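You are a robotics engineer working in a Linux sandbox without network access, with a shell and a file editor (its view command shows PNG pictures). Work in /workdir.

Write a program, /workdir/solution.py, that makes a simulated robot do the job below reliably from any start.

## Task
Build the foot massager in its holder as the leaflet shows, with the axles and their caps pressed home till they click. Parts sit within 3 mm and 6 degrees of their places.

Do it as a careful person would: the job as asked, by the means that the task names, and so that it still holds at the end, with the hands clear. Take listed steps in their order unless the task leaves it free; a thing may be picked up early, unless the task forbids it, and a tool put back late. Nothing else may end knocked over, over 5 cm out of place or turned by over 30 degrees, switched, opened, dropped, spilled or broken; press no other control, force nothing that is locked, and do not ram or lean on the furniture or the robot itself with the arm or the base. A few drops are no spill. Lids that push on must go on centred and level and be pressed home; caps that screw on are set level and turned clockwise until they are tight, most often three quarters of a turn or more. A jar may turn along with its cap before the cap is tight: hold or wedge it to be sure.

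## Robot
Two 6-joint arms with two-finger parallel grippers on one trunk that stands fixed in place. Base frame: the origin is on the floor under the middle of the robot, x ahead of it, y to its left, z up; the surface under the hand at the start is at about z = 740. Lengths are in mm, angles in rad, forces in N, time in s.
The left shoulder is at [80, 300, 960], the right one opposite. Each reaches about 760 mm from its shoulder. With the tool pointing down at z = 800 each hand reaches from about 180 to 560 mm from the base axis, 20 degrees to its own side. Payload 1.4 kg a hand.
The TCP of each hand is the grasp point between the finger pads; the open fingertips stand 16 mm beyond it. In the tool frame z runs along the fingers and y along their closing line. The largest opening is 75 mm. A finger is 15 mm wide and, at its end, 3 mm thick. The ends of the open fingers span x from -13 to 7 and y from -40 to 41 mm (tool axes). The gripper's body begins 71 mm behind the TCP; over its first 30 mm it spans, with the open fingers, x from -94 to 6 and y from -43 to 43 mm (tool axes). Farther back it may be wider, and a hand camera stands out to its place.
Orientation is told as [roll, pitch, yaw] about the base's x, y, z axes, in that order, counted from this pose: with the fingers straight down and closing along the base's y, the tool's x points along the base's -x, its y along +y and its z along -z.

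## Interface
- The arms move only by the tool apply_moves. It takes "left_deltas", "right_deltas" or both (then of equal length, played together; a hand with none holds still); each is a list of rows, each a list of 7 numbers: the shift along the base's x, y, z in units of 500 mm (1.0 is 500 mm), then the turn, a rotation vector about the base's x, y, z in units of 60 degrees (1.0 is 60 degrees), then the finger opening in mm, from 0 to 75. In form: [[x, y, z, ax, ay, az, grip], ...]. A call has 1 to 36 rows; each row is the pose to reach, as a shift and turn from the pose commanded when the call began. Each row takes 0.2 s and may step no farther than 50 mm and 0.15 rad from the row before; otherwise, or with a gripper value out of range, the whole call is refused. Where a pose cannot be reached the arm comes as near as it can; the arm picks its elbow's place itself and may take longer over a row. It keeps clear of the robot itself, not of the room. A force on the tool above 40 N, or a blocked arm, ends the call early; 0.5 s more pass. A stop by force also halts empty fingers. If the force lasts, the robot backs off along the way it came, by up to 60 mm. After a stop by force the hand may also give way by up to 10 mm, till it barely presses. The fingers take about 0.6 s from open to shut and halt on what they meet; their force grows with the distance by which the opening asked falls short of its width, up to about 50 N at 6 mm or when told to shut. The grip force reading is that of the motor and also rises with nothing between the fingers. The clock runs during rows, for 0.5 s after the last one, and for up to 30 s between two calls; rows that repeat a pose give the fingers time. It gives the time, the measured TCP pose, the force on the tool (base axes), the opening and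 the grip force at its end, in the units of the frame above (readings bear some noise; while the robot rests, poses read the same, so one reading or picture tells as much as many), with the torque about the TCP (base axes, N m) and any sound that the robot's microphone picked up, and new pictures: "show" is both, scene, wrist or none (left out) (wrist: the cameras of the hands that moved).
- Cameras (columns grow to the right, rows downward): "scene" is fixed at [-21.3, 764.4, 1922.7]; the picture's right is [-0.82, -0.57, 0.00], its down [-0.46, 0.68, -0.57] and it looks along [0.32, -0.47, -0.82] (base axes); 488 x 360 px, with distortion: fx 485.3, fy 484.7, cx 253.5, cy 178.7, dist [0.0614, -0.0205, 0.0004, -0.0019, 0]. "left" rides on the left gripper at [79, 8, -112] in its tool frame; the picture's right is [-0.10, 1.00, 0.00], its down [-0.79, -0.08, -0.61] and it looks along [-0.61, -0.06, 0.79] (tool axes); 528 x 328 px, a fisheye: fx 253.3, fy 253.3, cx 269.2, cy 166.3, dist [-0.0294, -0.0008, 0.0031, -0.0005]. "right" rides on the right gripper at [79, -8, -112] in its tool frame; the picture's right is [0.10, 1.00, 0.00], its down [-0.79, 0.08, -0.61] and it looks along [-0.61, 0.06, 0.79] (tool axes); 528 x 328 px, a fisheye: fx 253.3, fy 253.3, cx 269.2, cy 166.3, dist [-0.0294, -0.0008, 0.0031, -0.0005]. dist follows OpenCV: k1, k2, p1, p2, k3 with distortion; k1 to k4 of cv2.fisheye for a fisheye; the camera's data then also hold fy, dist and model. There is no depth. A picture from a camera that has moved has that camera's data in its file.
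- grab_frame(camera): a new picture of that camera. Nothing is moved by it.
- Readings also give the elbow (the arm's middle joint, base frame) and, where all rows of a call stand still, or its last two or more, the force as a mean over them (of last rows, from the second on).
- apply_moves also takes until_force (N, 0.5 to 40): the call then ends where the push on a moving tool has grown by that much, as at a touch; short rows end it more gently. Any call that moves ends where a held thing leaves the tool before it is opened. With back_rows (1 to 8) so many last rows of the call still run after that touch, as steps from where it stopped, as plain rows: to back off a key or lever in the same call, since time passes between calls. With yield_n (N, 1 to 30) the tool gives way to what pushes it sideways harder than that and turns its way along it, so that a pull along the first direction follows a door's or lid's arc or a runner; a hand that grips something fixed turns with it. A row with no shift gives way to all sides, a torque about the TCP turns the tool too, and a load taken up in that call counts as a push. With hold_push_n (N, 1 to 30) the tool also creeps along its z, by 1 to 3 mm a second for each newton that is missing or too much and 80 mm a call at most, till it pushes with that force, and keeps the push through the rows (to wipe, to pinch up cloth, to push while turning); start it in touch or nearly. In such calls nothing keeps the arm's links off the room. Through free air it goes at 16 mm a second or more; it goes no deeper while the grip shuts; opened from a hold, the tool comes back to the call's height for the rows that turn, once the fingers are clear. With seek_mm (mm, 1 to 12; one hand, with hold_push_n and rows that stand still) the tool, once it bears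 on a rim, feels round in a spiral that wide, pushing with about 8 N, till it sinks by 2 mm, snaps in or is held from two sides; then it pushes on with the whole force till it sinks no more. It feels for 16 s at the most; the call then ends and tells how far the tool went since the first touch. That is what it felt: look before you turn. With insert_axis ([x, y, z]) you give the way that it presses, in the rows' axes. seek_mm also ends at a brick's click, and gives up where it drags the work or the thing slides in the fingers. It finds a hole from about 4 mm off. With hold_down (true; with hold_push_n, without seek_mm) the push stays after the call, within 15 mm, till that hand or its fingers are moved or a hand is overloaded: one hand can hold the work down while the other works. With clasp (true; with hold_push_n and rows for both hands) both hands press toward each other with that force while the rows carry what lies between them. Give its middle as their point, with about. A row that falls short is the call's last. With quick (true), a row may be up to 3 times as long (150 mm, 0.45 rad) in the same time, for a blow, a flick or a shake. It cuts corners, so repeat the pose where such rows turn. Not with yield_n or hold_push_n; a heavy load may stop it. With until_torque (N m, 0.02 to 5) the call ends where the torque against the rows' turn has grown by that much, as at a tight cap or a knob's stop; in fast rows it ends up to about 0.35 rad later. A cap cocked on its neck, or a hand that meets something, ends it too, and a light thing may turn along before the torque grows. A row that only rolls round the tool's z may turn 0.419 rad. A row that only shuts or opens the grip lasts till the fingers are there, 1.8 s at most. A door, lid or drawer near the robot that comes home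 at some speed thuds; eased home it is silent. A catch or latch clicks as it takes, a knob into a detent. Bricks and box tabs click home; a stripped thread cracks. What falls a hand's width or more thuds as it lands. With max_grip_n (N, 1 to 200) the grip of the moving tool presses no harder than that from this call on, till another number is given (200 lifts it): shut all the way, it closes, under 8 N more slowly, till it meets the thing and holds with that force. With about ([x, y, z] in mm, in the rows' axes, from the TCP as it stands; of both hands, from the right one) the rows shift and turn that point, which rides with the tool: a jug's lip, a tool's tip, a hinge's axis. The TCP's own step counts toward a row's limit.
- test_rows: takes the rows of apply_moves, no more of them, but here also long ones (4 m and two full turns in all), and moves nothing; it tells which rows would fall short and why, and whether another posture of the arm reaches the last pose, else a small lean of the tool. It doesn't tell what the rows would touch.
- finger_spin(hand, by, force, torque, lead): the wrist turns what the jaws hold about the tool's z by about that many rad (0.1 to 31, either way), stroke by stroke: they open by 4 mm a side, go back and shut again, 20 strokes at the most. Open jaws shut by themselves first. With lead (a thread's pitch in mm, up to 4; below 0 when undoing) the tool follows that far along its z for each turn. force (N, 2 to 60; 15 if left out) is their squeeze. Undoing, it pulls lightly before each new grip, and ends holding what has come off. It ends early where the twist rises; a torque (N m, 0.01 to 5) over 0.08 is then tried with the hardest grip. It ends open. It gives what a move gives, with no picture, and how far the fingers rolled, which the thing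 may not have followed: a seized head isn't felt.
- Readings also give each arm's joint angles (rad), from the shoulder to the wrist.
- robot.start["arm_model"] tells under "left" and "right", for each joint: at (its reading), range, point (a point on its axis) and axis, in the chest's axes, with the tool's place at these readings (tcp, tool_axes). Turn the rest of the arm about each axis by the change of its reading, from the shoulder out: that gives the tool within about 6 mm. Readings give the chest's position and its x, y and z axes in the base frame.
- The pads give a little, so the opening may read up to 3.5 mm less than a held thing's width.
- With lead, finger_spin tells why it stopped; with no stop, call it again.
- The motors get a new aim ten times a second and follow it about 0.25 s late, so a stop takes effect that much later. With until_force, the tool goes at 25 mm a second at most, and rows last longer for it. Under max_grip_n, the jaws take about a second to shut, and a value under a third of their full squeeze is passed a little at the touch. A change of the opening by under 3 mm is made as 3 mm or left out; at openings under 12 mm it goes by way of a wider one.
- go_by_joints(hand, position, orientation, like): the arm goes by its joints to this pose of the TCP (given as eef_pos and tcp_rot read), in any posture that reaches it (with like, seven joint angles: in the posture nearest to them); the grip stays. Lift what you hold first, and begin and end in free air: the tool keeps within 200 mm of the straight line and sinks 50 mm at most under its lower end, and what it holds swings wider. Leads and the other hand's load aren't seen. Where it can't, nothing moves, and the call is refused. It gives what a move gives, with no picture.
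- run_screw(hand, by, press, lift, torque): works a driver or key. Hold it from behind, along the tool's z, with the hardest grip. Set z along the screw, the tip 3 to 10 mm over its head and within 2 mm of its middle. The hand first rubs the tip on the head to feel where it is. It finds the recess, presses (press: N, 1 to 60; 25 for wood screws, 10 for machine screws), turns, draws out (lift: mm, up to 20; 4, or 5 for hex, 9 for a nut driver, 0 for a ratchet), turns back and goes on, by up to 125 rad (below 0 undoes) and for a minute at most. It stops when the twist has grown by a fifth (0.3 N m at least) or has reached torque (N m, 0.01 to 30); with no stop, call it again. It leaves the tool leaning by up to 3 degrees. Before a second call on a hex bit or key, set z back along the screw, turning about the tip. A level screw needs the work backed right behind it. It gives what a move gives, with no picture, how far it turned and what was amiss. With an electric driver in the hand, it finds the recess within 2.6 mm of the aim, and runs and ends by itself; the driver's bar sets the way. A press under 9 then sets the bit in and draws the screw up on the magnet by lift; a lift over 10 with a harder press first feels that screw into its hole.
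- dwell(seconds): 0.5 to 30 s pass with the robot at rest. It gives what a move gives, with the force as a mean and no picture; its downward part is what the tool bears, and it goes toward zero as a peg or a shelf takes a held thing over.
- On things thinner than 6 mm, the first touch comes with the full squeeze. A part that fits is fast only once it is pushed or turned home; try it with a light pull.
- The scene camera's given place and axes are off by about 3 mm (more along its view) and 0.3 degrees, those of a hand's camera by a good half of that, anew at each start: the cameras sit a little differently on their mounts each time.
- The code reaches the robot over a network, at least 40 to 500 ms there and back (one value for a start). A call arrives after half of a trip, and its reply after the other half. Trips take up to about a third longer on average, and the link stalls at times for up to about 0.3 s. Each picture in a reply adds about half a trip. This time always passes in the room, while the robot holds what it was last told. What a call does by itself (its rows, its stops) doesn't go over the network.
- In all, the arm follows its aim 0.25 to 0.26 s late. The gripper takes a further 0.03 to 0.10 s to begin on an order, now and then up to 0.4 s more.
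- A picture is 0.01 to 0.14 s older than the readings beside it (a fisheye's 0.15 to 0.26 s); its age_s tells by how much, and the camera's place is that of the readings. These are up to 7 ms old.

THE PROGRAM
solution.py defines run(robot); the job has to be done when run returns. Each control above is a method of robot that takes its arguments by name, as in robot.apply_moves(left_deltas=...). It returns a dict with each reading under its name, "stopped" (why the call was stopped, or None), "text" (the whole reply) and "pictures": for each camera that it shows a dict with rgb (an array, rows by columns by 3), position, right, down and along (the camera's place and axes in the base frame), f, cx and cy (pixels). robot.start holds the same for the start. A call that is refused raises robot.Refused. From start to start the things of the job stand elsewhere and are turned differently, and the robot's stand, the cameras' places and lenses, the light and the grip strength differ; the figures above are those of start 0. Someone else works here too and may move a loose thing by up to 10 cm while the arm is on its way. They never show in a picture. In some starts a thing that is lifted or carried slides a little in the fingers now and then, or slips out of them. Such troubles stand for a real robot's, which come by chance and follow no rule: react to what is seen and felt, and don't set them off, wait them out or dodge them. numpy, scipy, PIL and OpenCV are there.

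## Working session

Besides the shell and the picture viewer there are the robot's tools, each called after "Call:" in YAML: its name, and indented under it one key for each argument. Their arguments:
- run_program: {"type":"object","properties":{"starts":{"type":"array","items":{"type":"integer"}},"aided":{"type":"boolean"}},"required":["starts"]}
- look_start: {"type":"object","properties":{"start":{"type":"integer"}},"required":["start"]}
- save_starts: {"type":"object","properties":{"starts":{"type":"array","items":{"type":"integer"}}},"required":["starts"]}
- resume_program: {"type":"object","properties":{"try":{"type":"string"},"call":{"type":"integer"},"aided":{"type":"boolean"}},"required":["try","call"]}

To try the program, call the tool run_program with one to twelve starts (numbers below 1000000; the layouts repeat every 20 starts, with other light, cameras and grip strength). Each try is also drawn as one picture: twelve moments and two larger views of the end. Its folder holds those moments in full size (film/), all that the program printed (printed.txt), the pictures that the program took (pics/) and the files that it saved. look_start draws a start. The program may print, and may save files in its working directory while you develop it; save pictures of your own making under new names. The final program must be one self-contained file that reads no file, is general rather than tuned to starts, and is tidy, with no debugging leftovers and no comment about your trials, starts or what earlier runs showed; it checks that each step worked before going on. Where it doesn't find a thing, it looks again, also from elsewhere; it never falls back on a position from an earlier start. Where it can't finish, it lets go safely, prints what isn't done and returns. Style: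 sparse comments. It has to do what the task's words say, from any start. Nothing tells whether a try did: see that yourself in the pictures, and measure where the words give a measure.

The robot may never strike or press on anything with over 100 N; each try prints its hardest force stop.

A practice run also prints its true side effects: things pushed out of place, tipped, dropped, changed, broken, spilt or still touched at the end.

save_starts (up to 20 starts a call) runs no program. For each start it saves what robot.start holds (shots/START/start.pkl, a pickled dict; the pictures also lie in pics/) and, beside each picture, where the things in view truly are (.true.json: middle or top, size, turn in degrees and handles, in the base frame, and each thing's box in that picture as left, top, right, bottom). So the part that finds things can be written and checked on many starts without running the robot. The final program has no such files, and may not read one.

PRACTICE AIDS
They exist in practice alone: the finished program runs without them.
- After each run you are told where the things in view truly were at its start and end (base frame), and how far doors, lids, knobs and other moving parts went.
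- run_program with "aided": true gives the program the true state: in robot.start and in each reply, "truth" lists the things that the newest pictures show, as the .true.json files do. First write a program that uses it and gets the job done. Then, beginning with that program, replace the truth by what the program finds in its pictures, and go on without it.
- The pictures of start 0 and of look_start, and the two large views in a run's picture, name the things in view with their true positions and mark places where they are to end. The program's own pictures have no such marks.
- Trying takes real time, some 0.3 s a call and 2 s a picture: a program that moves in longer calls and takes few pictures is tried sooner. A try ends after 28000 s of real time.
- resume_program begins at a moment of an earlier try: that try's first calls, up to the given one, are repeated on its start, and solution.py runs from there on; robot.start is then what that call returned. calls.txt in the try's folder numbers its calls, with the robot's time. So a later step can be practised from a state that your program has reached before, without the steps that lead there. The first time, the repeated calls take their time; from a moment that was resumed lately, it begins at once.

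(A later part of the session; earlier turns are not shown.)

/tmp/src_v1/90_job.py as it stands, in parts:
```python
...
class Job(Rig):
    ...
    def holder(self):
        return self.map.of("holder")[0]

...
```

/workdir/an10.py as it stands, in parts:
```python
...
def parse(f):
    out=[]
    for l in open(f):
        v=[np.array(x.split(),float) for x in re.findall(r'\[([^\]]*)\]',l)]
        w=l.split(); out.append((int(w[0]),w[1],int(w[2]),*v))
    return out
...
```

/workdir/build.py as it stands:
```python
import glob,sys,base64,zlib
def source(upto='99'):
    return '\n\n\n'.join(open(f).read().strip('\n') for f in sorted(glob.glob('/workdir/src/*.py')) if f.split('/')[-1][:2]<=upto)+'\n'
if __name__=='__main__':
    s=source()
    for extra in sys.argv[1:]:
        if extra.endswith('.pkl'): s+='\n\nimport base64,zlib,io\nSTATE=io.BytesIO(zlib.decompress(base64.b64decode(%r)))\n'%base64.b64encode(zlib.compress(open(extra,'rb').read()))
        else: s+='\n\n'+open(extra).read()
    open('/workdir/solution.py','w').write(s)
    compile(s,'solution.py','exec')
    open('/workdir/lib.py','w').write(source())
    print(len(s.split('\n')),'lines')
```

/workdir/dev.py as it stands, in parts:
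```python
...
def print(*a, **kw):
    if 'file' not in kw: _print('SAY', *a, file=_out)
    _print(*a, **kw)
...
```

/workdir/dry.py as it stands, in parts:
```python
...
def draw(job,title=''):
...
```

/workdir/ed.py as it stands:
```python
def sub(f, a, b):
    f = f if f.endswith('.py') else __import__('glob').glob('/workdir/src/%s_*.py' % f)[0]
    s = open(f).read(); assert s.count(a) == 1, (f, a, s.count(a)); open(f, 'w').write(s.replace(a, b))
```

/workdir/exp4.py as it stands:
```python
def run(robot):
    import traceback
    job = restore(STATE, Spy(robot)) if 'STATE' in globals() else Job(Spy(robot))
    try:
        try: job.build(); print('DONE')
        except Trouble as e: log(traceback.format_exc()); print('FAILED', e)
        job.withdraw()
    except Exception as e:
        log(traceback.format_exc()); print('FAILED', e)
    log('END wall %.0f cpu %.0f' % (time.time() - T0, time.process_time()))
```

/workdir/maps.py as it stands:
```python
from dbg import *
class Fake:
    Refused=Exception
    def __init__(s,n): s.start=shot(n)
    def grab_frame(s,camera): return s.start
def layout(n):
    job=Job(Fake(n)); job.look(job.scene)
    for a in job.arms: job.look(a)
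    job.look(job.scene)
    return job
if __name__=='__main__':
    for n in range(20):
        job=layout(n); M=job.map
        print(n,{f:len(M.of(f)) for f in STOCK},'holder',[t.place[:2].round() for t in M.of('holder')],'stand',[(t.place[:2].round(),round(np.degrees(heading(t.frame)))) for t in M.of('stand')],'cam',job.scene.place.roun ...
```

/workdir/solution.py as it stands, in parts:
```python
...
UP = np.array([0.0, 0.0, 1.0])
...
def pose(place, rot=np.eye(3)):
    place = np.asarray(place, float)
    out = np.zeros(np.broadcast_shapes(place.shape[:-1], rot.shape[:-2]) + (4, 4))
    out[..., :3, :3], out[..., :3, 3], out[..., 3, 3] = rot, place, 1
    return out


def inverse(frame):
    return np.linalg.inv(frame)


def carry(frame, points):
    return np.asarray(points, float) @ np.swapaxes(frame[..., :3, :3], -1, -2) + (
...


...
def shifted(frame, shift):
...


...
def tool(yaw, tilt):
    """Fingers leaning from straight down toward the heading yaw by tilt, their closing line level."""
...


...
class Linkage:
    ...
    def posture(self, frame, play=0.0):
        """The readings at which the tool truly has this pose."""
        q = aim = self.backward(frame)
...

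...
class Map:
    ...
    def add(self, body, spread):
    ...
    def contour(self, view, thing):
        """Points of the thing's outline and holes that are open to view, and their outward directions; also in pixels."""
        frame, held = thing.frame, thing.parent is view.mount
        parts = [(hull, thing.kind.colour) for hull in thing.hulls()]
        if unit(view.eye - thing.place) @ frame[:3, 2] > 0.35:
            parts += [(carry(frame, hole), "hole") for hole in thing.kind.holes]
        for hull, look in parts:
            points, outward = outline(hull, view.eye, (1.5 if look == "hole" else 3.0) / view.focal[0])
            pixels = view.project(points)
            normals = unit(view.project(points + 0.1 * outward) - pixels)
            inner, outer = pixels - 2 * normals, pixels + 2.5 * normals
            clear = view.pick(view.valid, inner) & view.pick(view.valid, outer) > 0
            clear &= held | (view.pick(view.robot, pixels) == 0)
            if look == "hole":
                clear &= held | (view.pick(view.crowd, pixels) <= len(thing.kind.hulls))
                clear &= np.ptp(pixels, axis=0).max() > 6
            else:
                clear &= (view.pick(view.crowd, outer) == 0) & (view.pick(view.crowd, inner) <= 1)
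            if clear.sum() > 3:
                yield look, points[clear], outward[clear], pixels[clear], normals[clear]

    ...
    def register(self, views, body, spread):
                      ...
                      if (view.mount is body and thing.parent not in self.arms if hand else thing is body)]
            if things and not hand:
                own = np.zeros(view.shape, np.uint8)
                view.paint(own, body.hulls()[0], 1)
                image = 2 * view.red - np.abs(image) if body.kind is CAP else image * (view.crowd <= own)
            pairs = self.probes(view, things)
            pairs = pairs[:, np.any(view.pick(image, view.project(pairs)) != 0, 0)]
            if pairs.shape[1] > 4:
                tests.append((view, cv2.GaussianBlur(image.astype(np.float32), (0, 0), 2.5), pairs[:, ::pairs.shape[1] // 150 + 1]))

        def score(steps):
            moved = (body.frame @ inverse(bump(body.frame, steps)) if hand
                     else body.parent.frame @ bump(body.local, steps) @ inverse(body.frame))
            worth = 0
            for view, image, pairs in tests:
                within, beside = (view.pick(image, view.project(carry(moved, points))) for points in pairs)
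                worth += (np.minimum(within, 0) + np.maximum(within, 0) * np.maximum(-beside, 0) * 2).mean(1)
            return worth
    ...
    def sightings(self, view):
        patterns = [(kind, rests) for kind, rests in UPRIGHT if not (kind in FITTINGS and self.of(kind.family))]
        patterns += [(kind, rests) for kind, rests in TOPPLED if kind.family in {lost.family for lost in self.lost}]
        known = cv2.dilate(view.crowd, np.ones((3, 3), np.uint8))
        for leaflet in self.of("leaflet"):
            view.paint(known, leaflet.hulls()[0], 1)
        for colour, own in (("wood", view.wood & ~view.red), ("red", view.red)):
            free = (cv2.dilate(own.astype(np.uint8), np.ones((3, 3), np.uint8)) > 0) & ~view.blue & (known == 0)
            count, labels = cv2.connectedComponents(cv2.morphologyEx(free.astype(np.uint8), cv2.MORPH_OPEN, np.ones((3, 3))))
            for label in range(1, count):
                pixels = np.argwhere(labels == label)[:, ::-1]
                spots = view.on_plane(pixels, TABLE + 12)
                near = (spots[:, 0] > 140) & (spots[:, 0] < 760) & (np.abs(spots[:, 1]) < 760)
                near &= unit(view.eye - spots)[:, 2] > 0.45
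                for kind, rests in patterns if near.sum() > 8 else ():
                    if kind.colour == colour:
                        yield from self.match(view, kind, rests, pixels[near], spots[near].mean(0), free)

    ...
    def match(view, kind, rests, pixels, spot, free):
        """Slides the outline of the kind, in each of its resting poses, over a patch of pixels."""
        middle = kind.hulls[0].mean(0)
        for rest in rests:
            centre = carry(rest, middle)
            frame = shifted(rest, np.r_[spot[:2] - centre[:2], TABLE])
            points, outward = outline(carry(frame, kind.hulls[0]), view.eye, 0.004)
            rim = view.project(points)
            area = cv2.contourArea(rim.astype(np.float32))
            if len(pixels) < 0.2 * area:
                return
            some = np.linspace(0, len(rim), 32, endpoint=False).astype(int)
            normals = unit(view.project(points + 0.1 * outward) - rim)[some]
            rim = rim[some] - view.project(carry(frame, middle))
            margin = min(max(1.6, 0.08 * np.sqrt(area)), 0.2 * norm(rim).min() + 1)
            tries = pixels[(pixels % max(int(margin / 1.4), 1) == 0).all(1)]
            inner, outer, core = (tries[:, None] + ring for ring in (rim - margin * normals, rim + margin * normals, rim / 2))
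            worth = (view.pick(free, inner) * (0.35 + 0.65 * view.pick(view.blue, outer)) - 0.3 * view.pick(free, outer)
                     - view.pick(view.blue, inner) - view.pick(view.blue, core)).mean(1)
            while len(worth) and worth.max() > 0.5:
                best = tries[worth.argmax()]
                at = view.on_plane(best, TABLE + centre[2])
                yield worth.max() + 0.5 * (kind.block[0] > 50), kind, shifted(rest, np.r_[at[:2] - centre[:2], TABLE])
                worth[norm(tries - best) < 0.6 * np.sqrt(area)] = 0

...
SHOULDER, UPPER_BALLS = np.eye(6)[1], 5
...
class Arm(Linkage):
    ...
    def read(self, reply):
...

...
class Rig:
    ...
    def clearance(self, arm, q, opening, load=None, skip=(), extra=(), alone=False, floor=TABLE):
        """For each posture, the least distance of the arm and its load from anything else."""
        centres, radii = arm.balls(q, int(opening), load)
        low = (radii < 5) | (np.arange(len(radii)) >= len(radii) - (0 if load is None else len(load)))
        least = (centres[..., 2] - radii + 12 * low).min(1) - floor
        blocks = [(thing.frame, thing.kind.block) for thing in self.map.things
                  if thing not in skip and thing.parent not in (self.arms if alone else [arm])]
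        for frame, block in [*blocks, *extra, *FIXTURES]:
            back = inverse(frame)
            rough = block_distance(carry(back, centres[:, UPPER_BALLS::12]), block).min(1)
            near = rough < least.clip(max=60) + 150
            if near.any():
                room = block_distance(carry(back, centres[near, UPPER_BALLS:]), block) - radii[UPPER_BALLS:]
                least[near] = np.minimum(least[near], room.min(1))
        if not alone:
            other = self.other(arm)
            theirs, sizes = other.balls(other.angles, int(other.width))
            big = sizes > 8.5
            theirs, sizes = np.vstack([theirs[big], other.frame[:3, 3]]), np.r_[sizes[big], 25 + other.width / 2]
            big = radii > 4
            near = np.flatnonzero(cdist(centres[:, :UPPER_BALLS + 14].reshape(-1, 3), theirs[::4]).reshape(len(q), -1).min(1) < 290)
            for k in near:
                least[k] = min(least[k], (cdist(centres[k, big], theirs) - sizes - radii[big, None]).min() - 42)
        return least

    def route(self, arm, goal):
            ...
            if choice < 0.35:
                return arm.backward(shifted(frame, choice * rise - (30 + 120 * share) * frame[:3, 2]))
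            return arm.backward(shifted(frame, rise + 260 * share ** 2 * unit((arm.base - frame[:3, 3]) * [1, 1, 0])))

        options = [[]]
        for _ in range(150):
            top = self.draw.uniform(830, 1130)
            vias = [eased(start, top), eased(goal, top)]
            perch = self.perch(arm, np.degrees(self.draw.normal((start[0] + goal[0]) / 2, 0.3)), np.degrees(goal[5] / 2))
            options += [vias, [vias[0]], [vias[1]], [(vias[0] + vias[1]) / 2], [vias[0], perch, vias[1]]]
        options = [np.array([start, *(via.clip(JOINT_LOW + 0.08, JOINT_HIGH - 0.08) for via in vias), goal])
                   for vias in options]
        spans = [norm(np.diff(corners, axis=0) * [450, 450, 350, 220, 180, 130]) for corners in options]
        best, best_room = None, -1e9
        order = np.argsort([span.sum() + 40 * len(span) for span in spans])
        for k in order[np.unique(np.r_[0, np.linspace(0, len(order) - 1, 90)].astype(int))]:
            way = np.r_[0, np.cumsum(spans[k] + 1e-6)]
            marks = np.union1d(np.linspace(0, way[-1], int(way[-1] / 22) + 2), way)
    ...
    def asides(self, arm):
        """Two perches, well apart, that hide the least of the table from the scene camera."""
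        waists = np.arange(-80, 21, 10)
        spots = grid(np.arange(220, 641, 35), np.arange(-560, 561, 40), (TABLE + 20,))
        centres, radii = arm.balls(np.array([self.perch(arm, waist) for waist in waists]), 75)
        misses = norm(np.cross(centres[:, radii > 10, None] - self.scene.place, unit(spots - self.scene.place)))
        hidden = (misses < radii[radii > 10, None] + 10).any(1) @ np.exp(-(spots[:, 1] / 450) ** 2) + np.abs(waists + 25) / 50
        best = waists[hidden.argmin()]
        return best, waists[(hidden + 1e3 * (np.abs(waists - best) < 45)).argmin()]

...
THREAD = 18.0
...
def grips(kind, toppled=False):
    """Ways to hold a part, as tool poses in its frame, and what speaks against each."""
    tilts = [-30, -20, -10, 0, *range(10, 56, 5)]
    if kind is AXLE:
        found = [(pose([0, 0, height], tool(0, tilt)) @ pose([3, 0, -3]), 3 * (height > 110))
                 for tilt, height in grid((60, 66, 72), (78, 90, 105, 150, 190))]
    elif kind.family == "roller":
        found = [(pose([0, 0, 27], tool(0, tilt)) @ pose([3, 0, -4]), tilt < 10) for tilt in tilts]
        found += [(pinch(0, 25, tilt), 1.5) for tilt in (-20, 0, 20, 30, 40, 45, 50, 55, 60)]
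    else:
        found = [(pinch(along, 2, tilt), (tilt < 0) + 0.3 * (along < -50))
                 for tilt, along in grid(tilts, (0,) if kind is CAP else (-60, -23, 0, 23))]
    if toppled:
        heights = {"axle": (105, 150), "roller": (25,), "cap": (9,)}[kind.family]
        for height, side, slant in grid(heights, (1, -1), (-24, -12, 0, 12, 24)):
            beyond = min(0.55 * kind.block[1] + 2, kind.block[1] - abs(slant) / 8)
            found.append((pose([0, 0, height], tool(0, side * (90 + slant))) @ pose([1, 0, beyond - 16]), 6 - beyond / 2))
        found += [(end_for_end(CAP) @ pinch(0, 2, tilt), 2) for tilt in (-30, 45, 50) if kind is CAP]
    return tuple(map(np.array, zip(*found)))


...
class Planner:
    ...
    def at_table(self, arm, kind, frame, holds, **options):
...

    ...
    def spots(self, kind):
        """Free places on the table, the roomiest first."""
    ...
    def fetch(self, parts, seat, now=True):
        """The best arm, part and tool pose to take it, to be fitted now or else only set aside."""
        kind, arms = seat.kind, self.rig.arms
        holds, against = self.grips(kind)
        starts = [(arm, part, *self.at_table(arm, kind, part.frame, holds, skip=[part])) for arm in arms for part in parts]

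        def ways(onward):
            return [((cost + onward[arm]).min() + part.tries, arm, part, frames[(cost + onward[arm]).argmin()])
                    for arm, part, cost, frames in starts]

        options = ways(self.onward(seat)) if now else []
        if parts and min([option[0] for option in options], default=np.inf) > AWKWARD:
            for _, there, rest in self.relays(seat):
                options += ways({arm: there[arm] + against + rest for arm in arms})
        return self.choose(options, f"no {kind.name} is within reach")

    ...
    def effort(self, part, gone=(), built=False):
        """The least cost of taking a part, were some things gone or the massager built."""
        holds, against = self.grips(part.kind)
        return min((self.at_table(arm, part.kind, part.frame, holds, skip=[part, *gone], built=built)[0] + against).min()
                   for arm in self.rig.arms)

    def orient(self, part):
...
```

```bash
cd /workdir && sed -n 1,310p src/90_job.py
```

```text
# Slacks and spreads: three shifts in mm and three turns in rad.
ROUGH = np.array([2.5, 2.5, 2.5, 0.04, 0.04, 0.04])
FINE = np.array([0.8, 0.8, 3.0, 0.02, 0.02, 0.15])
PLUMB = np.array([1.4, 1.4, 4.0, 0.1, 0.1, 0.2])
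BOARD = np.array([1, 1, 1, 1, 1, 0.1])
SEATED = np.array([0.6, 0.6, 1.2, 0.006, 0.006, 0.005])
STUCK = np.array([1.5, 1.5, 3.0, 0.02, 0.03, 0.01])
SLIDE = np.array([1.5, 0.2, 1.5, 0.01, 0.04, 0.01])
PATIENCE = 40


class Job(Rig):
    def __init__(self, robot):
        super().__init__(robot)
        self.plan, self.failures, self.slips, self.sought = Planner(self), 0, 0, 0
        self.steps = [[Seat(kind, k - len(kinds) // 2, height) for k, kind in enumerate(kinds)]
                      for kinds, height in STEPS]
        self.seats = [seat for step in self.steps for seat in step]

    @property
    def clicked(self):
        return "snap" in self.sounds or "click" in self.sounds

    def survey(self):
        for arm in self.arms:
            self.drive(arm, np.linspace(arm.angles, self.perch(arm, np.degrees(arm.angles[0])), 10))
        self.overview(0)
        for arm in self.arms:
            for waist, roll in ((30, 0), (25, 70), (-15, -70), (-30, 0)):
                self.drive(arm, np.linspace(arm.angles, self.perch(arm, waist, roll), 10), 40)
                self.look(arm)
        self.overview(1)
        self.scour(lambda: all(len(self.map.of(family)) >= count for family, count in STOCK.items()))
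        if not self.map.of("holder"):
            raise Trouble("the holder is not to be seen")
        self.holder = self.map.of("holder")[0]

    def overview(self, which):
        for arm in self.arms:
            self.park(arm, self.asides(arm)[which])
        self.look(self.scene)

    def scour(self, found):
        """Looks over the table, from above and then patch by patch, until found() holds."""
        for which in (0, 1):
            if not found():
                self.overview(which)
        for y, x in grid((-110, 110, -330, 330, -550, 550), (280, 540)):
            if found():
                return
            arm = self.peer(np.array([x, y, TABLE]), 330, 1.0)
            if arm:
                self.look(arm)

    def peer(self, target, distance, steepness):
        """Aims the nearer hand's camera at a place on the table; gives that arm if it got there."""
        def worth(eyes):
            return -3 * np.abs(unit(eyes - target)[:, 2] - steepness) - 3.3 * np.abs(norm(eyes - target) / distance - 1)

        arm = self.arms[int(target[1] < 0)]
        self.park(self.other(arm))
        return arm if self.observe(arm, target[None], worth) else None

    def examine(self, part):
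        """Finds a fallen part anew from close by, where it shows which way up it lies."""
        arm = self.peer(part.hulls()[0].mean(0), 150 + part.kind.height / 2, 0.75)
        if arm:
            known = list(self.map.things)
            self.map.lose(part)
            self.look(arm)
            for thing in self.map.things:
                thing.examined |= thing not in known

    def loose(self, kind=None):
        """The free parts of a kind, or else all that lie on the table."""
        return [part for part in self.map.things if part.parent in (None, *self.map.of("stand"))
                and (part.kind is kind if kind else part.kind.family in ("roller", "board", "cap"))]

    def make_way(self, arm, postures):
        other = self.other(arm)
        if not self.apart(other, other.angles, [arm.balls(q, 75) for q in postures]):
            self.park(other)

    def go(self, arm, frame, *later):
        postures = arm.posture(np.array([frame, *later]))
        self.make_way(arm, postures)
        self.travel(arm, postures[0])

    def sight(self, arm, part, kind):
        self.map.loosen(part, [1, 1, 0, 0, 0, 0.02])
        self.look(arm)
        if part not in self.map.things or part.gainsaid or part.kind is not kind:
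            raise Missing(f"the {kind.name} is not where it was")

    def land(self, arm, goal):
        """Takes the open hand the last bit of its way, slowly, as the fingertips may meet the table first."""
        self.glide(arm, goal, 2.5)
        if arm.force[2] > 5:
            goal = shifted(goal, np.clip(arm.frame[2, 3] - goal[2, 3], 0, 5) * UP)
            self.ease(arm)
        self.settle(arm, goal, np.zeros(3), ROUGH)

    def take(self, arm, part, goal):
        kind, local, giver = part.kind, inverse(part.frame) @ goal, self.other(arm)
        arm.grip = OPENING[kind.family]
        part.tries += 1
        if part is giver.load:
            self.drive(arm, self.route(arm, arm.posture(approach(kind, goal))))
        else:
            self.go(arm, approach(kind, goal), goal)
        self.sight(arm, part, kind)
        if np.isinf(self.plan.strain(arm, (part.frame @ local)[None], arm.grip, 0, skip=[part])[0]):
            raise Trouble(f"something is in the way of the {kind.name}")
        self.glide(arm, bump(arm.frame, 0.75 * gap(part.frame @ local, arm.frame)))
        self.sight(arm, part, kind)
        self.land(arm, part.frame @ local)
        self.grip(arm, 0)
        if not arm.holds(kind):
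            self.grip(arm, OPENING[kind.family])
            self.glide(arm, approach(kind, arm.frame))
            raise Missing(f"the {kind.name} is not between the fingers")
        self.map.hand_over(part, arm)
        arm.load, part.tries = part, 0
        self.map.loosen(part, np.r_[0.7, 2, 0.7, np.array([0.03, 0.02, 0.03]) * (kind is not CAP)])
        if part is giver.load:
            giver.load = None
            self.let_go(giver, kind)
        self.measure(arm)

    def fetch(self, parts, seat, now=True):
        arm, part, goal = self.plan.fetch(parts, seat, now)
        stand = part.parent
        self.take(arm, part, goal)
        self.lift(arm, 52)
        if stand in self.map.things:
            self.map.loosen(stand, [4, 4, 0, 0, 0, 0.05])
        return arm

    def supply(self, seat):
        """Gets a part for the seat into a hand."""
        self.look(self.scene)
        self.scour(lambda: self.loose(seat.kind) and (self.sought == self.slips or not self.map.lost))
        self.sought = self.slips
        for part in self.loose(seat.kind):
            if part.fallen and not part.examined and part in self.map.things:
                self.examine(part)
        for part in self.loose(seat.kind):
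            self.plan.orient(part)
        if len(self.loose(seat.kind)) == 1:
            obstacle = self.plan.obstacle(self.loose(seat.kind)[0], self.loose())
            if obstacle:
                self.set_aside(obstacle)
        return self.fetch(self.loose(seat.kind), seat)

    def seat_for(self, part):
        return [seat for seat in self.seats if seat.kind is part.kind][-1]

    def set_aside(self, part):
        self.put_down(self.fetch([part], self.seat_for(part), now=False))

    def put_down(self, arm):
        self.leave(arm, self.plan.deliver(arm, self.seat_for(arm.load), now=False)[1])

    def hand_on(self, arm, seat):
        give, take = self.plan.meeting(arm, seat)
        local = inverse(give @ arm.load.local) @ take
        self.go(arm, give)
        self.ease(arm)
        self.check(arm, [arm])
        self.take(self.other(arm), arm.load, arm.load.frame @ local)

    def lift(self, arm, height):
        lifted = shifted(arm.frame, height * UP)
        for _ in range(3):
            if lifted[2, 3] - arm.frame[2, 3] > 6:
                self.glide(arm, lifted, 10)

    def check(self, arm, eyes):
        """Finds the load anew in the fingers, where it may have slid."""
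        part = arm.load
        if arm.holds(part.kind):
            modes = lever(part.local[:3, 3]).T * np.repeat([1, part.kind is not CAP], 3)[:, None]
            self.map.loosen(part, SLIDE[:, None] * modes)
            slips = np.vstack([SLIDE[:, None] * modes / 2, 0.07 * modes[4], 7 * arm.frame[2, :3] @ modes[:3]])
            self.map.fit(self.measure(*eyes), [part], [(part, slips)])
        if not arm.holds(part.kind):
            raise Trouble(f"the {part.kind.name} has slipped out")

    def let_go(self, arm, kind):
        self.grip(arm, 2 * kind.block[1] + 16)
        self.glide(arm, approach(kind, arm.frame))

    def leave(self, arm, goal):
        part = arm.load
        spot = goal @ part.local
        self.go(arm, shifted(goal, 45 * UP), goal)
        self.check(arm, [arm])
        self.glide(arm, shifted(spot, 6 * UP) @ inverse(part.local))
        self.settle(arm, shifted(spot, -1 * UP) @ inverse(part.local), np.zeros(3), ROUGH)
        place = np.r_[part.place[:2], TABLE + part.kind.block[1] * (lean(spot) > 45)]
        self.map.put(part, None, pose(place, spot[:3, :3]), [3, 3, 0.15, 0.002, 0.002, 0.06])
        arm.load = None
        self.let_go(arm, part.kind)
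        self.look(arm)

    def framework(self):
        """The seats of the axles and boards that stand in the holder."""
        return [seat for seat in self.seats if seat.part and seat.part.parent is self.holder]

    def sway(self):
        """Allows for the axles to lean: they do so at a touch and stay so, and each board ties them closer."""
        seats, modes = self.framework(), np.zeros((len(self.map.doubt), 3))
        for seat in seats:
            rise = seat.height + AXLE_DEPTH
            modes[seat.part.index, :2] = lever(rise * UP)[:, 3:5]
            if seat.kind is AXLE:
                modes[seat.part.index[3], 2] = seat.slot
                self.map.loosen(seat.part, np.array([0, 0, 0, 0.012, 0.012, 0]) / 4 ** max(len(seats) - 3, 0))
            else:
                modes[seat.part.index[4:], 1:] = np.diag([0, -rise / PITCH])
        self.map.doubt += 0.008 ** 2 * modes @ modes.T

    def enter(self, seat):
        """Enters the part in the map at its seat; rollers and caps go with their axle."""
        if seat.kind.family in ("roller", "cap"):
            axle = self.steps[0][seat.slot + 1]
            self.map.put(seat.part, axle.part, inverse(axle.local) @ seat.local, SEATED)
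        else:
            self.map.put(seat.part, self.holder, seat.local, SEATED)

    def release(self, arm, seat):
        """Lets go of the load at its seat; a rail that is not heard to land may have stuck where it was."""
        part, held = seat.part, inverse(self.holder.frame) @ seat.part.frame
        arm.load = None
        self.enter(seat)
        self.let_go(arm, seat.kind)
        if seat.kind is RAIL and "thud" not in self.sounds:
            self.map.put(part, self.holder, held, STUCK)
            self.map.fit([self.view(arm)], [part])
            if part.support > 0.3:
                seat.done = False
            else:
                self.enter(seat)

    def offset(self, seat):
        """How far the top of a fitted part is off its place, in the holder's axes."""
        return carry(inverse(self.holder.frame @ seat.local) @ seat.part.frame, seat.kind.height * UP) - seat.kind.height * UP

    def splay(self):
        """The step that centres a board over the axles, and how far the worst tip is then off its hole."""
        tips = np.array([self.offset(axle)[:2] for axle in self.steps[0]])
        yaw = (tips[2, 1] - tips[0, 1]) / 2 / PITCH
        tips[:, 1] -= yaw * PITCH * np.array([-1, 0, 1])
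        middle = (tips.min(0) + tips.max(0)) / 2
        return np.r_[middle, 0, 0, 0, yaw], norm(tips - middle).max()

    def mouth(self, seat, plumb=False):
        """Where the underside of the part first meets what it fits on or in; with plumb, were all upright."""
        local = seat.local @ pose(seat.entry * UP)
        if seat.kind is CAP and not plumb:
            board = self.steps[-2][0]
            local[:2, 3] = carry(board.part.local @ inverse(board.local), local[:3, 3])[:2]
        elif seat.kind.family == "board" and not plumb:
            local = bump(local, self.splay()[0])
        elif seat.kind.family == "roller" and not plumb:
            local = shifted(local, self.offset(self.steps[0][seat.slot + 1]))
        return self.holder.frame @ local

    def aligned(self, arm, seat, rise, plumb=False):
        """The tool pose that holds the load on the axis of its seat, this far above the mouth."""
        mouth = self.mouth(seat, plumb)
        yaw = heading(inverse(mouth) @ arm.load.frame)
        if seat.kind.family == "board":
            yaw = np.pi * round(yaw / np.pi)
        return mouth @ standing(0, 0, yaw, rise) @ inverse(arm.load.local)

    def depth(self, arm, seat):
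        """How far the load has passed the mouth; of a board, its highest hole."""
        holes = grid((-PITCH, PITCH), (0,), (0,)) * (seat.kind.family == "board")
        return -carry(inverse(self.mouth(seat)) @ arm.load.frame, holes)[:, 2].max()

    def backdrop(self, eyes, point):
        """For each eye, how near its line of sight passes the parts that lie behind the point."""
        spots = point + unit(point - eyes)[:, None] * np.arange(40, 500, 20)[:, None]
        return np.min([block_distance(carry(inverse(thing.frame), spots), thing.kind.block).min(1)
                       for thing in self.map.things if thing.kind is not LEAFLET and thing.parent not in self.arms], 0)

    def watch(self, arm, seat, postures):
        """Brings the other camera to where it sees the mouth from the side."""
        other, target = self.other(arm), self.mouth(seat)[:3, 3]
        sight = unit((target - (arm.truly(postures[0]) @ arm.camera)[:3, 3]) * [1, 1, 0])

        def worth(eyes):
            way = unit(target - eyes)
            merit = -np.abs(norm(target - eyes) - 190) / 100 - 2 * np.abs(way @ sight) - 2 * np.abs(way[:, 2] + 0.4)
            if seat.kind is AXLE:
                merit += self.backdrop(eyes, target + 0.9 * seat.hover * UP).clip(0, 20) / 20 * (abs(way @ sight) < 0.7)
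            return merit

        targets = target + grid((0,), (0,), (-30, seat.hover + 10))
        if seat.kind is RAIL:
            targets = np.vstack([targets, carry(self.mouth(seat), grid((-PITCH, PITCH), (0,), (0,)))])
        if not other.load and self.observe(other, targets, worth, [arm.balls(q, 50) for q in postures]):
            return [arm, other]
        self.make_way(arm, postures)
        return [arm]

    def swing(self, arm, seat, rise):
        """The posture from which the shoulder alone, which keeps to its arc, lowers the load into the mouth."""
        q = arm.posture(self.aligned(arm, seat, 0))
```

```bash
cd /workdir && sed -n 311,601p src/90_job.py
```

```text
        rate = lever(arm.load.place - arm.frame[:3, 3]) @ arm.jacobian(q) @ SHOULDER
        return q + SHOULDER * rise / rate[2], rate

    def line_up(self, arm, seat, eyes):
        """Holds the load just over the mouth; after a miss, a little aside, each time another way."""
        self.sway()
        self.check(arm, eyes)
        self.drive(arm, np.linspace(arm.angles, self.swing(arm, seat, 11)[0], 8)[1:], 8)
        self.ease(arm)
        aside = turn(2, 2.4 * seat.misses)[0] * min(0.6 * seat.misses, 1.6)
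        slack = FINE * BOARD ** (seat.kind.family == "board")
        for _ in range(4):
            self.measure(*eyes)
            q, rate = self.swing(arm, seat, 7)
            if seat.kind is RAIL and self.splay()[1] > 2.1 + self.plan.whim:
                raise Trouble("the axles lean too far for the rail")
            if self.settle(arm, shifted(arm.truly(q), aside), arm.load.local[:3, 3], slack, rate) < 3:
                break

    def dip(self, arm, seat, depth):
        """Lowers the load by the shoulder alone, to this depth or until something holds it up."""
        start, first, rate = arm.q, self.depth(arm, seat), self.swing(arm, seat, 0)[1][2]
        aim, reached = start + SHOULDER * arm.drag(start), first
        for stride in (max(4.5 - first, 3), *[3 if seat.kind in PUSH else 14] * 4):
            give = (start - arm.q)[1] * rate - (reached - first)
            if reached > depth - 1 or give > (3.5 if reached < 4 or seat.kind is AXLE else 7):
                break
            aim = aim - SHOULDER * min(stride, depth - reached) / rate
            self.send(arm, arm.spaced(np.array([arm.aim, aim]), 4))
            reached = self.depth(arm, seat)
            if arm.force[2] > 4.5:
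                break

    def true_up(self, arm, seat):
        """Draws the axles upright by the load that sits on them."""
        local = arm.load.local
        point = carry(local, inverse(local)[2, 3] * UP)
        slack = PLUMB * BOARD ** (seat.kind.family == "board")
        with contextlib.suppress(Trouble):
            if self.settle(arm, self.aligned(arm, seat, -self.depth(arm, seat), plumb=True), point, slack):
                tied = seat.kind.family == "board" or len(self.framework()) > 3
                for other in self.framework():
                    if tied or other.slot == seat.slot:
                        self.enter(other)
                self.sway()

    def press(self, arm, least, most):
        """Pushes the load straight down, harder and harder, till it clicks."""
        start = arm.q.copy()
        least, most = np.minimum([least, most], arm.might(arm.q[None])[0])
        with contextlib.suppress(Trouble):
            for force in np.linspace(least, most, int((most - least) / 3.5) + 2):
                if self.clicked or arm.force[2] > 33:
                    break
                self.send(arm, arm.spaced(np.array([arm.aim, arm.pushing(start, force)]), 10), rest=2)
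        with contextlib.suppress(Trouble):
            self.send(arm, arm.spaced(np.array([arm.aim, (arm.q + start) / 2]), 15))
        return self.clicked

    def thread(self, arm, seat, eyes):
        """Rollers and boards slide home by themselves once they are well on all their axles."""
        board = seat.kind.family == "board"
        self.dip(arm, seat, max(THREAD, self.depth(arm, seat) + 10))
        if board:
            self.check(arm, eyes)
        seat.done = self.depth(arm, seat) > (12 if board else 7)
        seat.part = arm.load if seat.done else None
        if seat.done:
            self.true_up(arm, seat)

    def plant(self, arm, seat, eyes):
        """An axle that has gone in but has not clicked stays in: pulling it would lift the base board."""
        if seat.done:
            return self.true_up(arm, seat)
        if not seat.part:
            self.dip(arm, seat, 12)
            touch = self.depth(arm, seat)
            if touch > 10 or not self.press(arm, 8, 18) and self.depth(arm, seat) < touch + 2:
                arm.load.local = arm.load.local @ pose((touch - 1) * UP)
                return
        seat.part = arm.load
        seat.done = self.clicked or self.press(arm, 18, PUSH[AXLE])

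    def cap(self, arm, seat, eyes):
        """A cap is pressed with the axles upright, and they are left so."""
        if not seat.part:
            self.dip(arm, seat, 5.5)
            self.measure(*eyes)
            if self.depth(arm, seat) < 3.5:
                return
        seat.part = arm.load
        with contextlib.suppress(Trouble):
            if not seat.done:
                self.true_up(arm, seat)
                self.dip(arm, seat, 8)
                self.press(arm, 8, PUSH[CAP])
                self.sway()
                self.check(arm, eyes)
            if seat.done or self.clicked or self.depth(arm, seat) > 5:
                self.true_up(arm, seat)
            else:
                seat.part = None
        seat.done |= self.clicked

    def attach(self, arm, seat, eyes):
        self.sounds = ""
        {AXLE: self.plant, CAP: self.cap}.get(seat.kind, self.thread)(arm, seat, eyes)
        if not seat.part:
            seat.misses += 1
            self.glide(arm, self.aligned(arm, seat, seat.hover - 15), 8)

    def fit(self, arm, seat, goal):
        postures = arm.posture(shifted(goal, (seat.entry + np.array([seat.hover, -min(THREAD, seat.entry)]))[:, None] * UP))
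        postures = np.vstack([postures, arm.pushing(postures[1], PUSH.get(seat.kind, 0) * np.array([[0.5], [1]]))])
        self.make_way(arm, postures[:1])
        self.travel(arm, postures[0])
        try:
            eyes = self.watch(arm, seat, postures)
            for _ in range(4):
                self.line_up(arm, seat, eyes)
                self.attach(arm, seat, eyes)
                if seat.part:
                    return
            raise Trouble(f"{seat} does not go on")
        finally:
            # What slips out over its place may fall into it; the next look will tell.
            if not arm.holds(seat.kind):
                seat.part = arm.load
            if seat.part:
                self.release(arm, seat)

    def redo(self, seat):
        """Grips a part that is already in the massager, to set it right."""
        part = seat.part
        goal, arm = self.plan.take_over(part)
        postures = arm.pushing(arm.posture(goal), PUSH.get(seat.kind, 0) * np.array([[0], [0.5], [1]]))
        self.make_way(arm, postures)
        self.sway()
        try:
            self.take(arm, part, goal)
        except Missing:
            if part.tries > 1 and not seat.done:
                self.lose(part)
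            raise
        try:
            self.attach(arm, seat, self.watch(arm, seat, postures))
        finally:
            if seat.part:
                self.release(arm, seat)

    def crooked(self, seats, limit):
        """The seat, if any, whose part leans off its place by more than the limit."""
        worst = max(seats, key=lambda seat: norm(self.offset(seat)[:2]))
        return worst if norm(self.offset(worst)[:2]) > limit else None

    def lose(self, part):
        self.map.lose(part)
        self.slips += 1
        for seat in self.seats:
            if seat.part is part:
                seat.part, seat.done = None, False

    def recover(self):
        """Notes what has slipped out of a hand, and lifts the hands clear."""
        for arm in self.arms:
            with contextlib.suppress(Trouble):
                if arm.load:
                    self.ease(arm)
            if arm.load and not arm.holds(arm.load.kind):
                self.lose(arm.load)
                arm.load = None
            with contextlib.suppress(Trouble):
                if not arm.load and arm.grip == 0:
                    self.grip(arm, min(arm.width + 16, 75))
                if arm.frame[2, 3] < TABLE + 290:
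                    self.lift(arm, 40)

    def advance(self, seat):
        """Takes the next step toward filling the seat."""
        if seat.part and seat.kind not in PUSH:
            self.inspect([seat])
        if seat.part:
            return seat.done or self.redo(seat)
        arm = next((arm for arm in self.arms if arm.load), None) or self.supply(seat)
        if arm.load.kind is not seat.kind:
            return self.put_down(arm)
        action, goal = self.plan.deliver(arm, seat)
        if action == "fit":
            self.fit(arm, seat, goal)
        elif action == "pass":
            self.hand_on(arm, seat)
        else:
            self.leave(arm, goal)

    def attempt(self, step, *arguments):
        try:
            step(*arguments)
            return True
        except Trouble as trouble:
            self.failures += 1
            if self.failures > PATIENCE:
                raise
            print(f"Trying again: {trouble}.")
            self.recover()
            return False

    def straighten(self, seats, limit):
        for _ in seats:
            if self.crooked(seats, limit):
                self.attempt(self.redo, self.crooked(seats, limit))

    def mount(self, seat):
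        self.plan.whim = 0.0
        for _ in range(12):
            if not seat.done and not self.attempt(self.advance, seat):
                self.plan.whim += 0.7
                if seat.kind is RAIL and any(arm.load for arm in self.arms):
                    self.straighten(self.steps[0], 1.5)
        if not seat.done:
            raise Trouble(f"{seat} could not be fitted")

    def clear_up(self):
        """Moves the parts that the massager would cut off."""
        for _ in range(6):
            arm = next((arm for arm in self.arms if arm.load), None)
            part = arm or next(filter(self.plan.stranded, self.loose()), None)
            if not part:
                return
            self.attempt(self.put_down if arm else self.set_aside, part)

    def inspect(self, step):
        """Looks at the parts of a step from the front, for any that has stuck on the way down."""
        middle = carry(self.holder.frame, (BASE_TOP + max(step[0].height, 0) + step[0].kind.height / 2) * UP)
        front = self.holder.frame[:3, 1] * -np.sign(self.holder.frame[0, 1])
        targets = middle + grid((0,), (-65, 65), (-20, 30))

        def worth(eyes):
            way = unit(eyes - middle)
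            return -np.abs(norm(eyes - middle) - 220) / 100 + 3 * way @ front - 2 * np.abs(way[:, 2] - 0.3)

        arm = self.arms[int(middle[1] < 0)]
        self.park(self.other(arm))
        if self.observe(arm, targets, worth):
            self.sway()
            view, = self.measure(arm)
            for seat in step if step[0].kind not in PUSH else ():
                if self.map.vacant(view, seat.part):
                    self.map.fit([view], astray=[(seat.part, np.array([1, 1, seat.entry / 2, 0.01, 0.03, 0.01]))])
                seat.done = self.offset(seat)[2] < 4
                if self.map.vacant(view, seat.part):
                    self.lose(seat.part)

    def build(self):
        if not self.holder:
            self.survey()
            self.clear_up()
        for step in self.steps:
            rounds = itertools.count(1)
            while not all(seat.done for seat in step):
                if next(rounds) > 4:
                    raise Trouble(f"the {step[0].kind.name} and its like do not stay in place")
                for seat in step[::-1]:
                    self.mount(seat)
                self.attempt(self.inspect, step)
        for _ in range(2):
            if self.crooked(self.steps[-1], 2.0):
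                self.attempt(self.redo, self.crooked(self.steps[-1], 2.0))
                self.attempt(self.inspect, self.steps[-1])

    def withdraw(self):
        """Sets down what a hand still holds and takes both hands out of the way."""
        for arm in self.arms * 2:
            try:
                if arm.load:
                    self.leave(arm, self.plan.unload(arm))
            except Trouble:
                self.recover()
        for arm in self.arms * 2:
            with contextlib.suppress(Trouble):
                self.park(arm)


def run(robot):
    job = Job(robot)
    try:
        job.build()
    except Trouble as trouble:
        print(f"Giving up: {trouble}.")
    job.withdraw()
    undone = [str(seat) for seat in job.seats if not seat.done]
    print("Not fitted: " + "; ".join(undone) + "." if undone else "The massager is built.")
```

```bash
cd /workdir && cp -r src src_030 && python3 - <<'EOF'
from ed import sub
sub('50', '''"""Points of the thing's outline and holes that are open to view, and their outward directions; also in pixels."""''',
 '''"""The open points of the thing's outline and holes with their outward directions, in space and in pixels."""''')
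sub('50', '''                tests.append((view, cv2.GaussianBlur(image.astype(np.float32), (0, 0), 2.5), pairs[:, ::pairs.shape[1] // 150 + 1]))
''', '''                image = cv2.GaussianBlur(image.astype(np.float32), (0, 0), 2.5)
                tests.append((view, image, pairs[:, ::pairs.shape[1] // 150 + 1]))
''')
sub('50', '''            count, labels = cv2.connectedComponents(cv2.morphologyEx(free.astype(np.uint8), cv2.MORPH_OPEN, np.ones((3, 3))))
''', '''            patches = cv2.morphologyEx(free.astype(np.uint8), cv2.MORPH_OPEN, np.ones((3, 3)))
            count, labels = cv2.connectedComponents(patches)
''')
sub('50', '''            inner, outer, core = (tries[:, None] + ring for ring in (rim - margin * normals, rim + margin * normals, rim / 2))
''', '''            rings = rim - margin * normals, rim + margin * normals, rim / 2
            inner, outer, core = (tries[:, None] + ring for ring in rings)
''')
sub('70', '''            near = np.flatnonzero(cdist(centres[:, :UPPER_BALLS + 14].reshape(-1, 3), theirs[::4]).reshape(len(q), -1).min(1) < 290)
            for k in near:
''', '''            rough = cdist(centres[:, :UPPER_BALLS + 14].reshape(-1, 3), theirs[::4]).reshape(len(q), -1).min(1)
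            for k in np.flatnonzero(rough < 290):
''')
sub('70', '''            perch = self.perch(arm, np.degrees(self.draw.normal((start[0] + goal[0]) / 2, 0.3)), np.degrees(goal[5] / 2))
''', '''            waist = self.draw.normal((start[0] + goal[0]) / 2, 0.3)
            perch = self.perch(arm, np.degrees(waist), np.degrees(goal[5] / 2))
''')
sub('70', '''        hidden = (misses < radii[radii > 10, None] + 10).any(1) @ np.exp(-(spots[:, 1] / 450) ** 2) + np.abs(waists + 25) / 50
''', '''        covered = (misses < radii[radii > 10, None] + 10).any(1)
        hidden = covered @ np.exp(-(spots[:, 1] / 450) ** 2) + np.abs(waists + 25) / 50
''')
sub('80', '''            found.append((pose([0, 0, height], tool(0, side * (90 + slant))) @ pose([1, 0, beyond - 16]), 6 - beyond / 2))
''', '''            hold = pose([0, 0, height], tool(0, side * (90 + slant))) @ pose([1, 0, beyond - 16])
            found.append((hold, 6 - beyond / 2))
''')
sub('80', '''        starts = [(arm, part, *self.at_table(arm, kind, part.frame, holds, skip=[part])) for arm in arms for part in parts]
''', '''        starts = [(arm, part, *self.at_table(arm, kind, part.frame, holds, skip=[part]))
                  for arm in arms for part in parts]
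''')
sub('80', '''        return min((self.at_table(arm, part.kind, part.frame, holds, skip=[part, *gone], built=built)[0] + against).min()
                   for arm in self.rig.arms)
''', '''        return np.min([self.at_table(arm, part.kind, part.frame, holds, skip=[part, *gone], built=built)[0] + against
                       for arm in self.rig.arms])
''')
sub('90', '''        return carry(inverse(self.holder.frame @ seat.local) @ seat.part.frame, seat.kind.height * UP) - seat.kind.height * UP
''', '''        top = seat.kind.height * UP
        return carry(inverse(self.holder.frame @ seat.local) @ seat.part.frame, top) - top
''')
sub('90', '''        postures = arm.posture(shifted(goal, (seat.entry + np.array([seat.hover, -min(THREAD, seat.entry)]))[:, None] * UP))
''', '''        rises = seat.entry + np.array([[seat.hover], [-min(THREAD, seat.entry)]])
        postures = arm.posture(shifted(goal, rises * UP))
''')
EOF
awk 'length>120 {print FILENAME": "FNR": "$0}' src/*.py
python3 build.py && python3 - <<'EOF'
import ast,collections,re
s=open('/workdir/solution.py').read()
t=ast.parse(s)
words=collections.Counter(re.findall(r'[A-Za-z_][A-Za-z_0-9]*',s))
defs=set()
for n in ast.walk(t):
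    if isinstance(n,(ast.FunctionDef,ast.ClassDef)): defs.add(n.name)
    if isinstance(n,ast.Name) and isinstance(n.ctx,ast.Store): defs.add(n.id)
    if isinstance(n,ast.Attribute) and isinstance(n.ctx,ast.Store): defs.add(n.attr)
    if isinstance(n,ast.arg): defs.add(n.arg)
print([d for d in defs if words[d]<2])
# unused locals / args
for f in ast.walk(t):
    if isinstance(f,ast.FunctionDef):
        st={n.id for n in ast.walk(f) if isinstance(n,ast.Name) and isinstance(n.ctx,ast.Store)}|{a.arg for a in f.args.args}
        ld={n.id for n in ast.walk(f) if isinstance(n,ast.Name) and isinstance(n.ctx,ast.Load)}
        u=st-ld-{'_','self'}
        if u: print(f.name,u)
# attributes stored never loaded
sa={n.attr for n in ast.walk(t) if isinstance(n,ast.Attribute) and isinstance(n.ctx,ast.Store)}
la={n.attr for n in ast.walk(t) if isinstance(n,ast.Attribute) and isinstance(n.ctx,ast.Load)}
print(sa-la)
EOF
python3 build.py dev.py exp4.py && cat dry.py | head -30
```

```text
2145 lines
['__str__', 'run']
kind_balls {'half', 'bottom'}
plant {'eyes'}
set()
2304 lines
from maps import *
import sys,os
def exact(n):
    f='/tmp/layout%d.pkl'%n
    if not os.path.exists(f):
        M=layout(n).map
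        keep=[(t.kind.name,t.frame) for t in M.things if t.kind in (HOLDER,STAND,CAP,LEAFLET)]
        T=truth(n)
        ax=[np.array(t['centre']) for t in T if 'axle' in t['name']]
        if not M.of('stand'):
            d=ax[1]-ax[0]; keep.append((STAND.name,standing(*ax[1][:2],np.arctan2(d[1],d[0]))))
        keep+=[(t['name'],standing(*t['centre'][:2],np.radians(t['yaw']))) for t in T if 'axle' not in t['name']]
        pickle.dump(keep,open(f,'wb'))
    job=Job(Fake(n)); M=job.map
    K={k.name:k for k in (RIBBED,KNOBBED,END,RAIL,CAP,HOLDER,STAND,LEAFLET)}
    for name,frame in pickle.load(open(f,'rb')):
        t=M.add(Thing(K[name],frame),np.ones(6))
        if t.kind is STAND:
            for k in (-1,0,1): M.add(Thing(AXLE,pose([k*STAND_PITCH,0,8]),t),np.ones(6))
    job.holder=M.of('holder')[0]
    for a in job.arms:
        a.q=job.perch(a,-25); a.nudge(np.zeros(len(a.index)))
    return job
def draw(job,title=''):
    im=np.full((330,660,3),255,np.uint8)
    P=lambda p: np.rint(np.c_[330-p[:,1]/2,400-p[:,0]/2]).astype(np.int32)
    cv2.fillPoly(im,[P(np.array([[0,-440],[160,-440],[160,440],[0,440]]))],(200,200,200))
    for x in range(200,800,100): cv2.line(im,*map(tuple,P(np.array([[x,-700],[x,700]])).tolist()),(230,230,230))
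    for y in range(-600,700,100): cv2.line(im,*map(tuple,P(np.array([[150,y],[800,y]])).tolist()),(230,230,230) if y else (180,180,180))
    col={RIBBED:(0,180,220),KNOBBED:(0,60,120),END:(0,180,220),RAIL:(0,60,120),CAP:(0,0,255),HOLDER:(0,160,0),STAND:(200,0,200),LEAFLET:(255,200,200),AXLE:(0,0,0)}
```

```bash
cd /workdir && python3 - <<'EOF'
from ed import sub
sub('20','''    half, width, _, bottom, top = kind.block
    if kind.family == "board":''','''    width, top = kind.block[1], kind.height
    if kind.family == "board":''')
EOF
python3 build.py dev.py exp4.py && timeout 500 python3 dry.py 1 2>&1 | tail -8
```

```text
2304 lines
1  l l r1(36) | l l l | l l r | l | l l l | l r l | l | l1 r1 l1 | 16s
```

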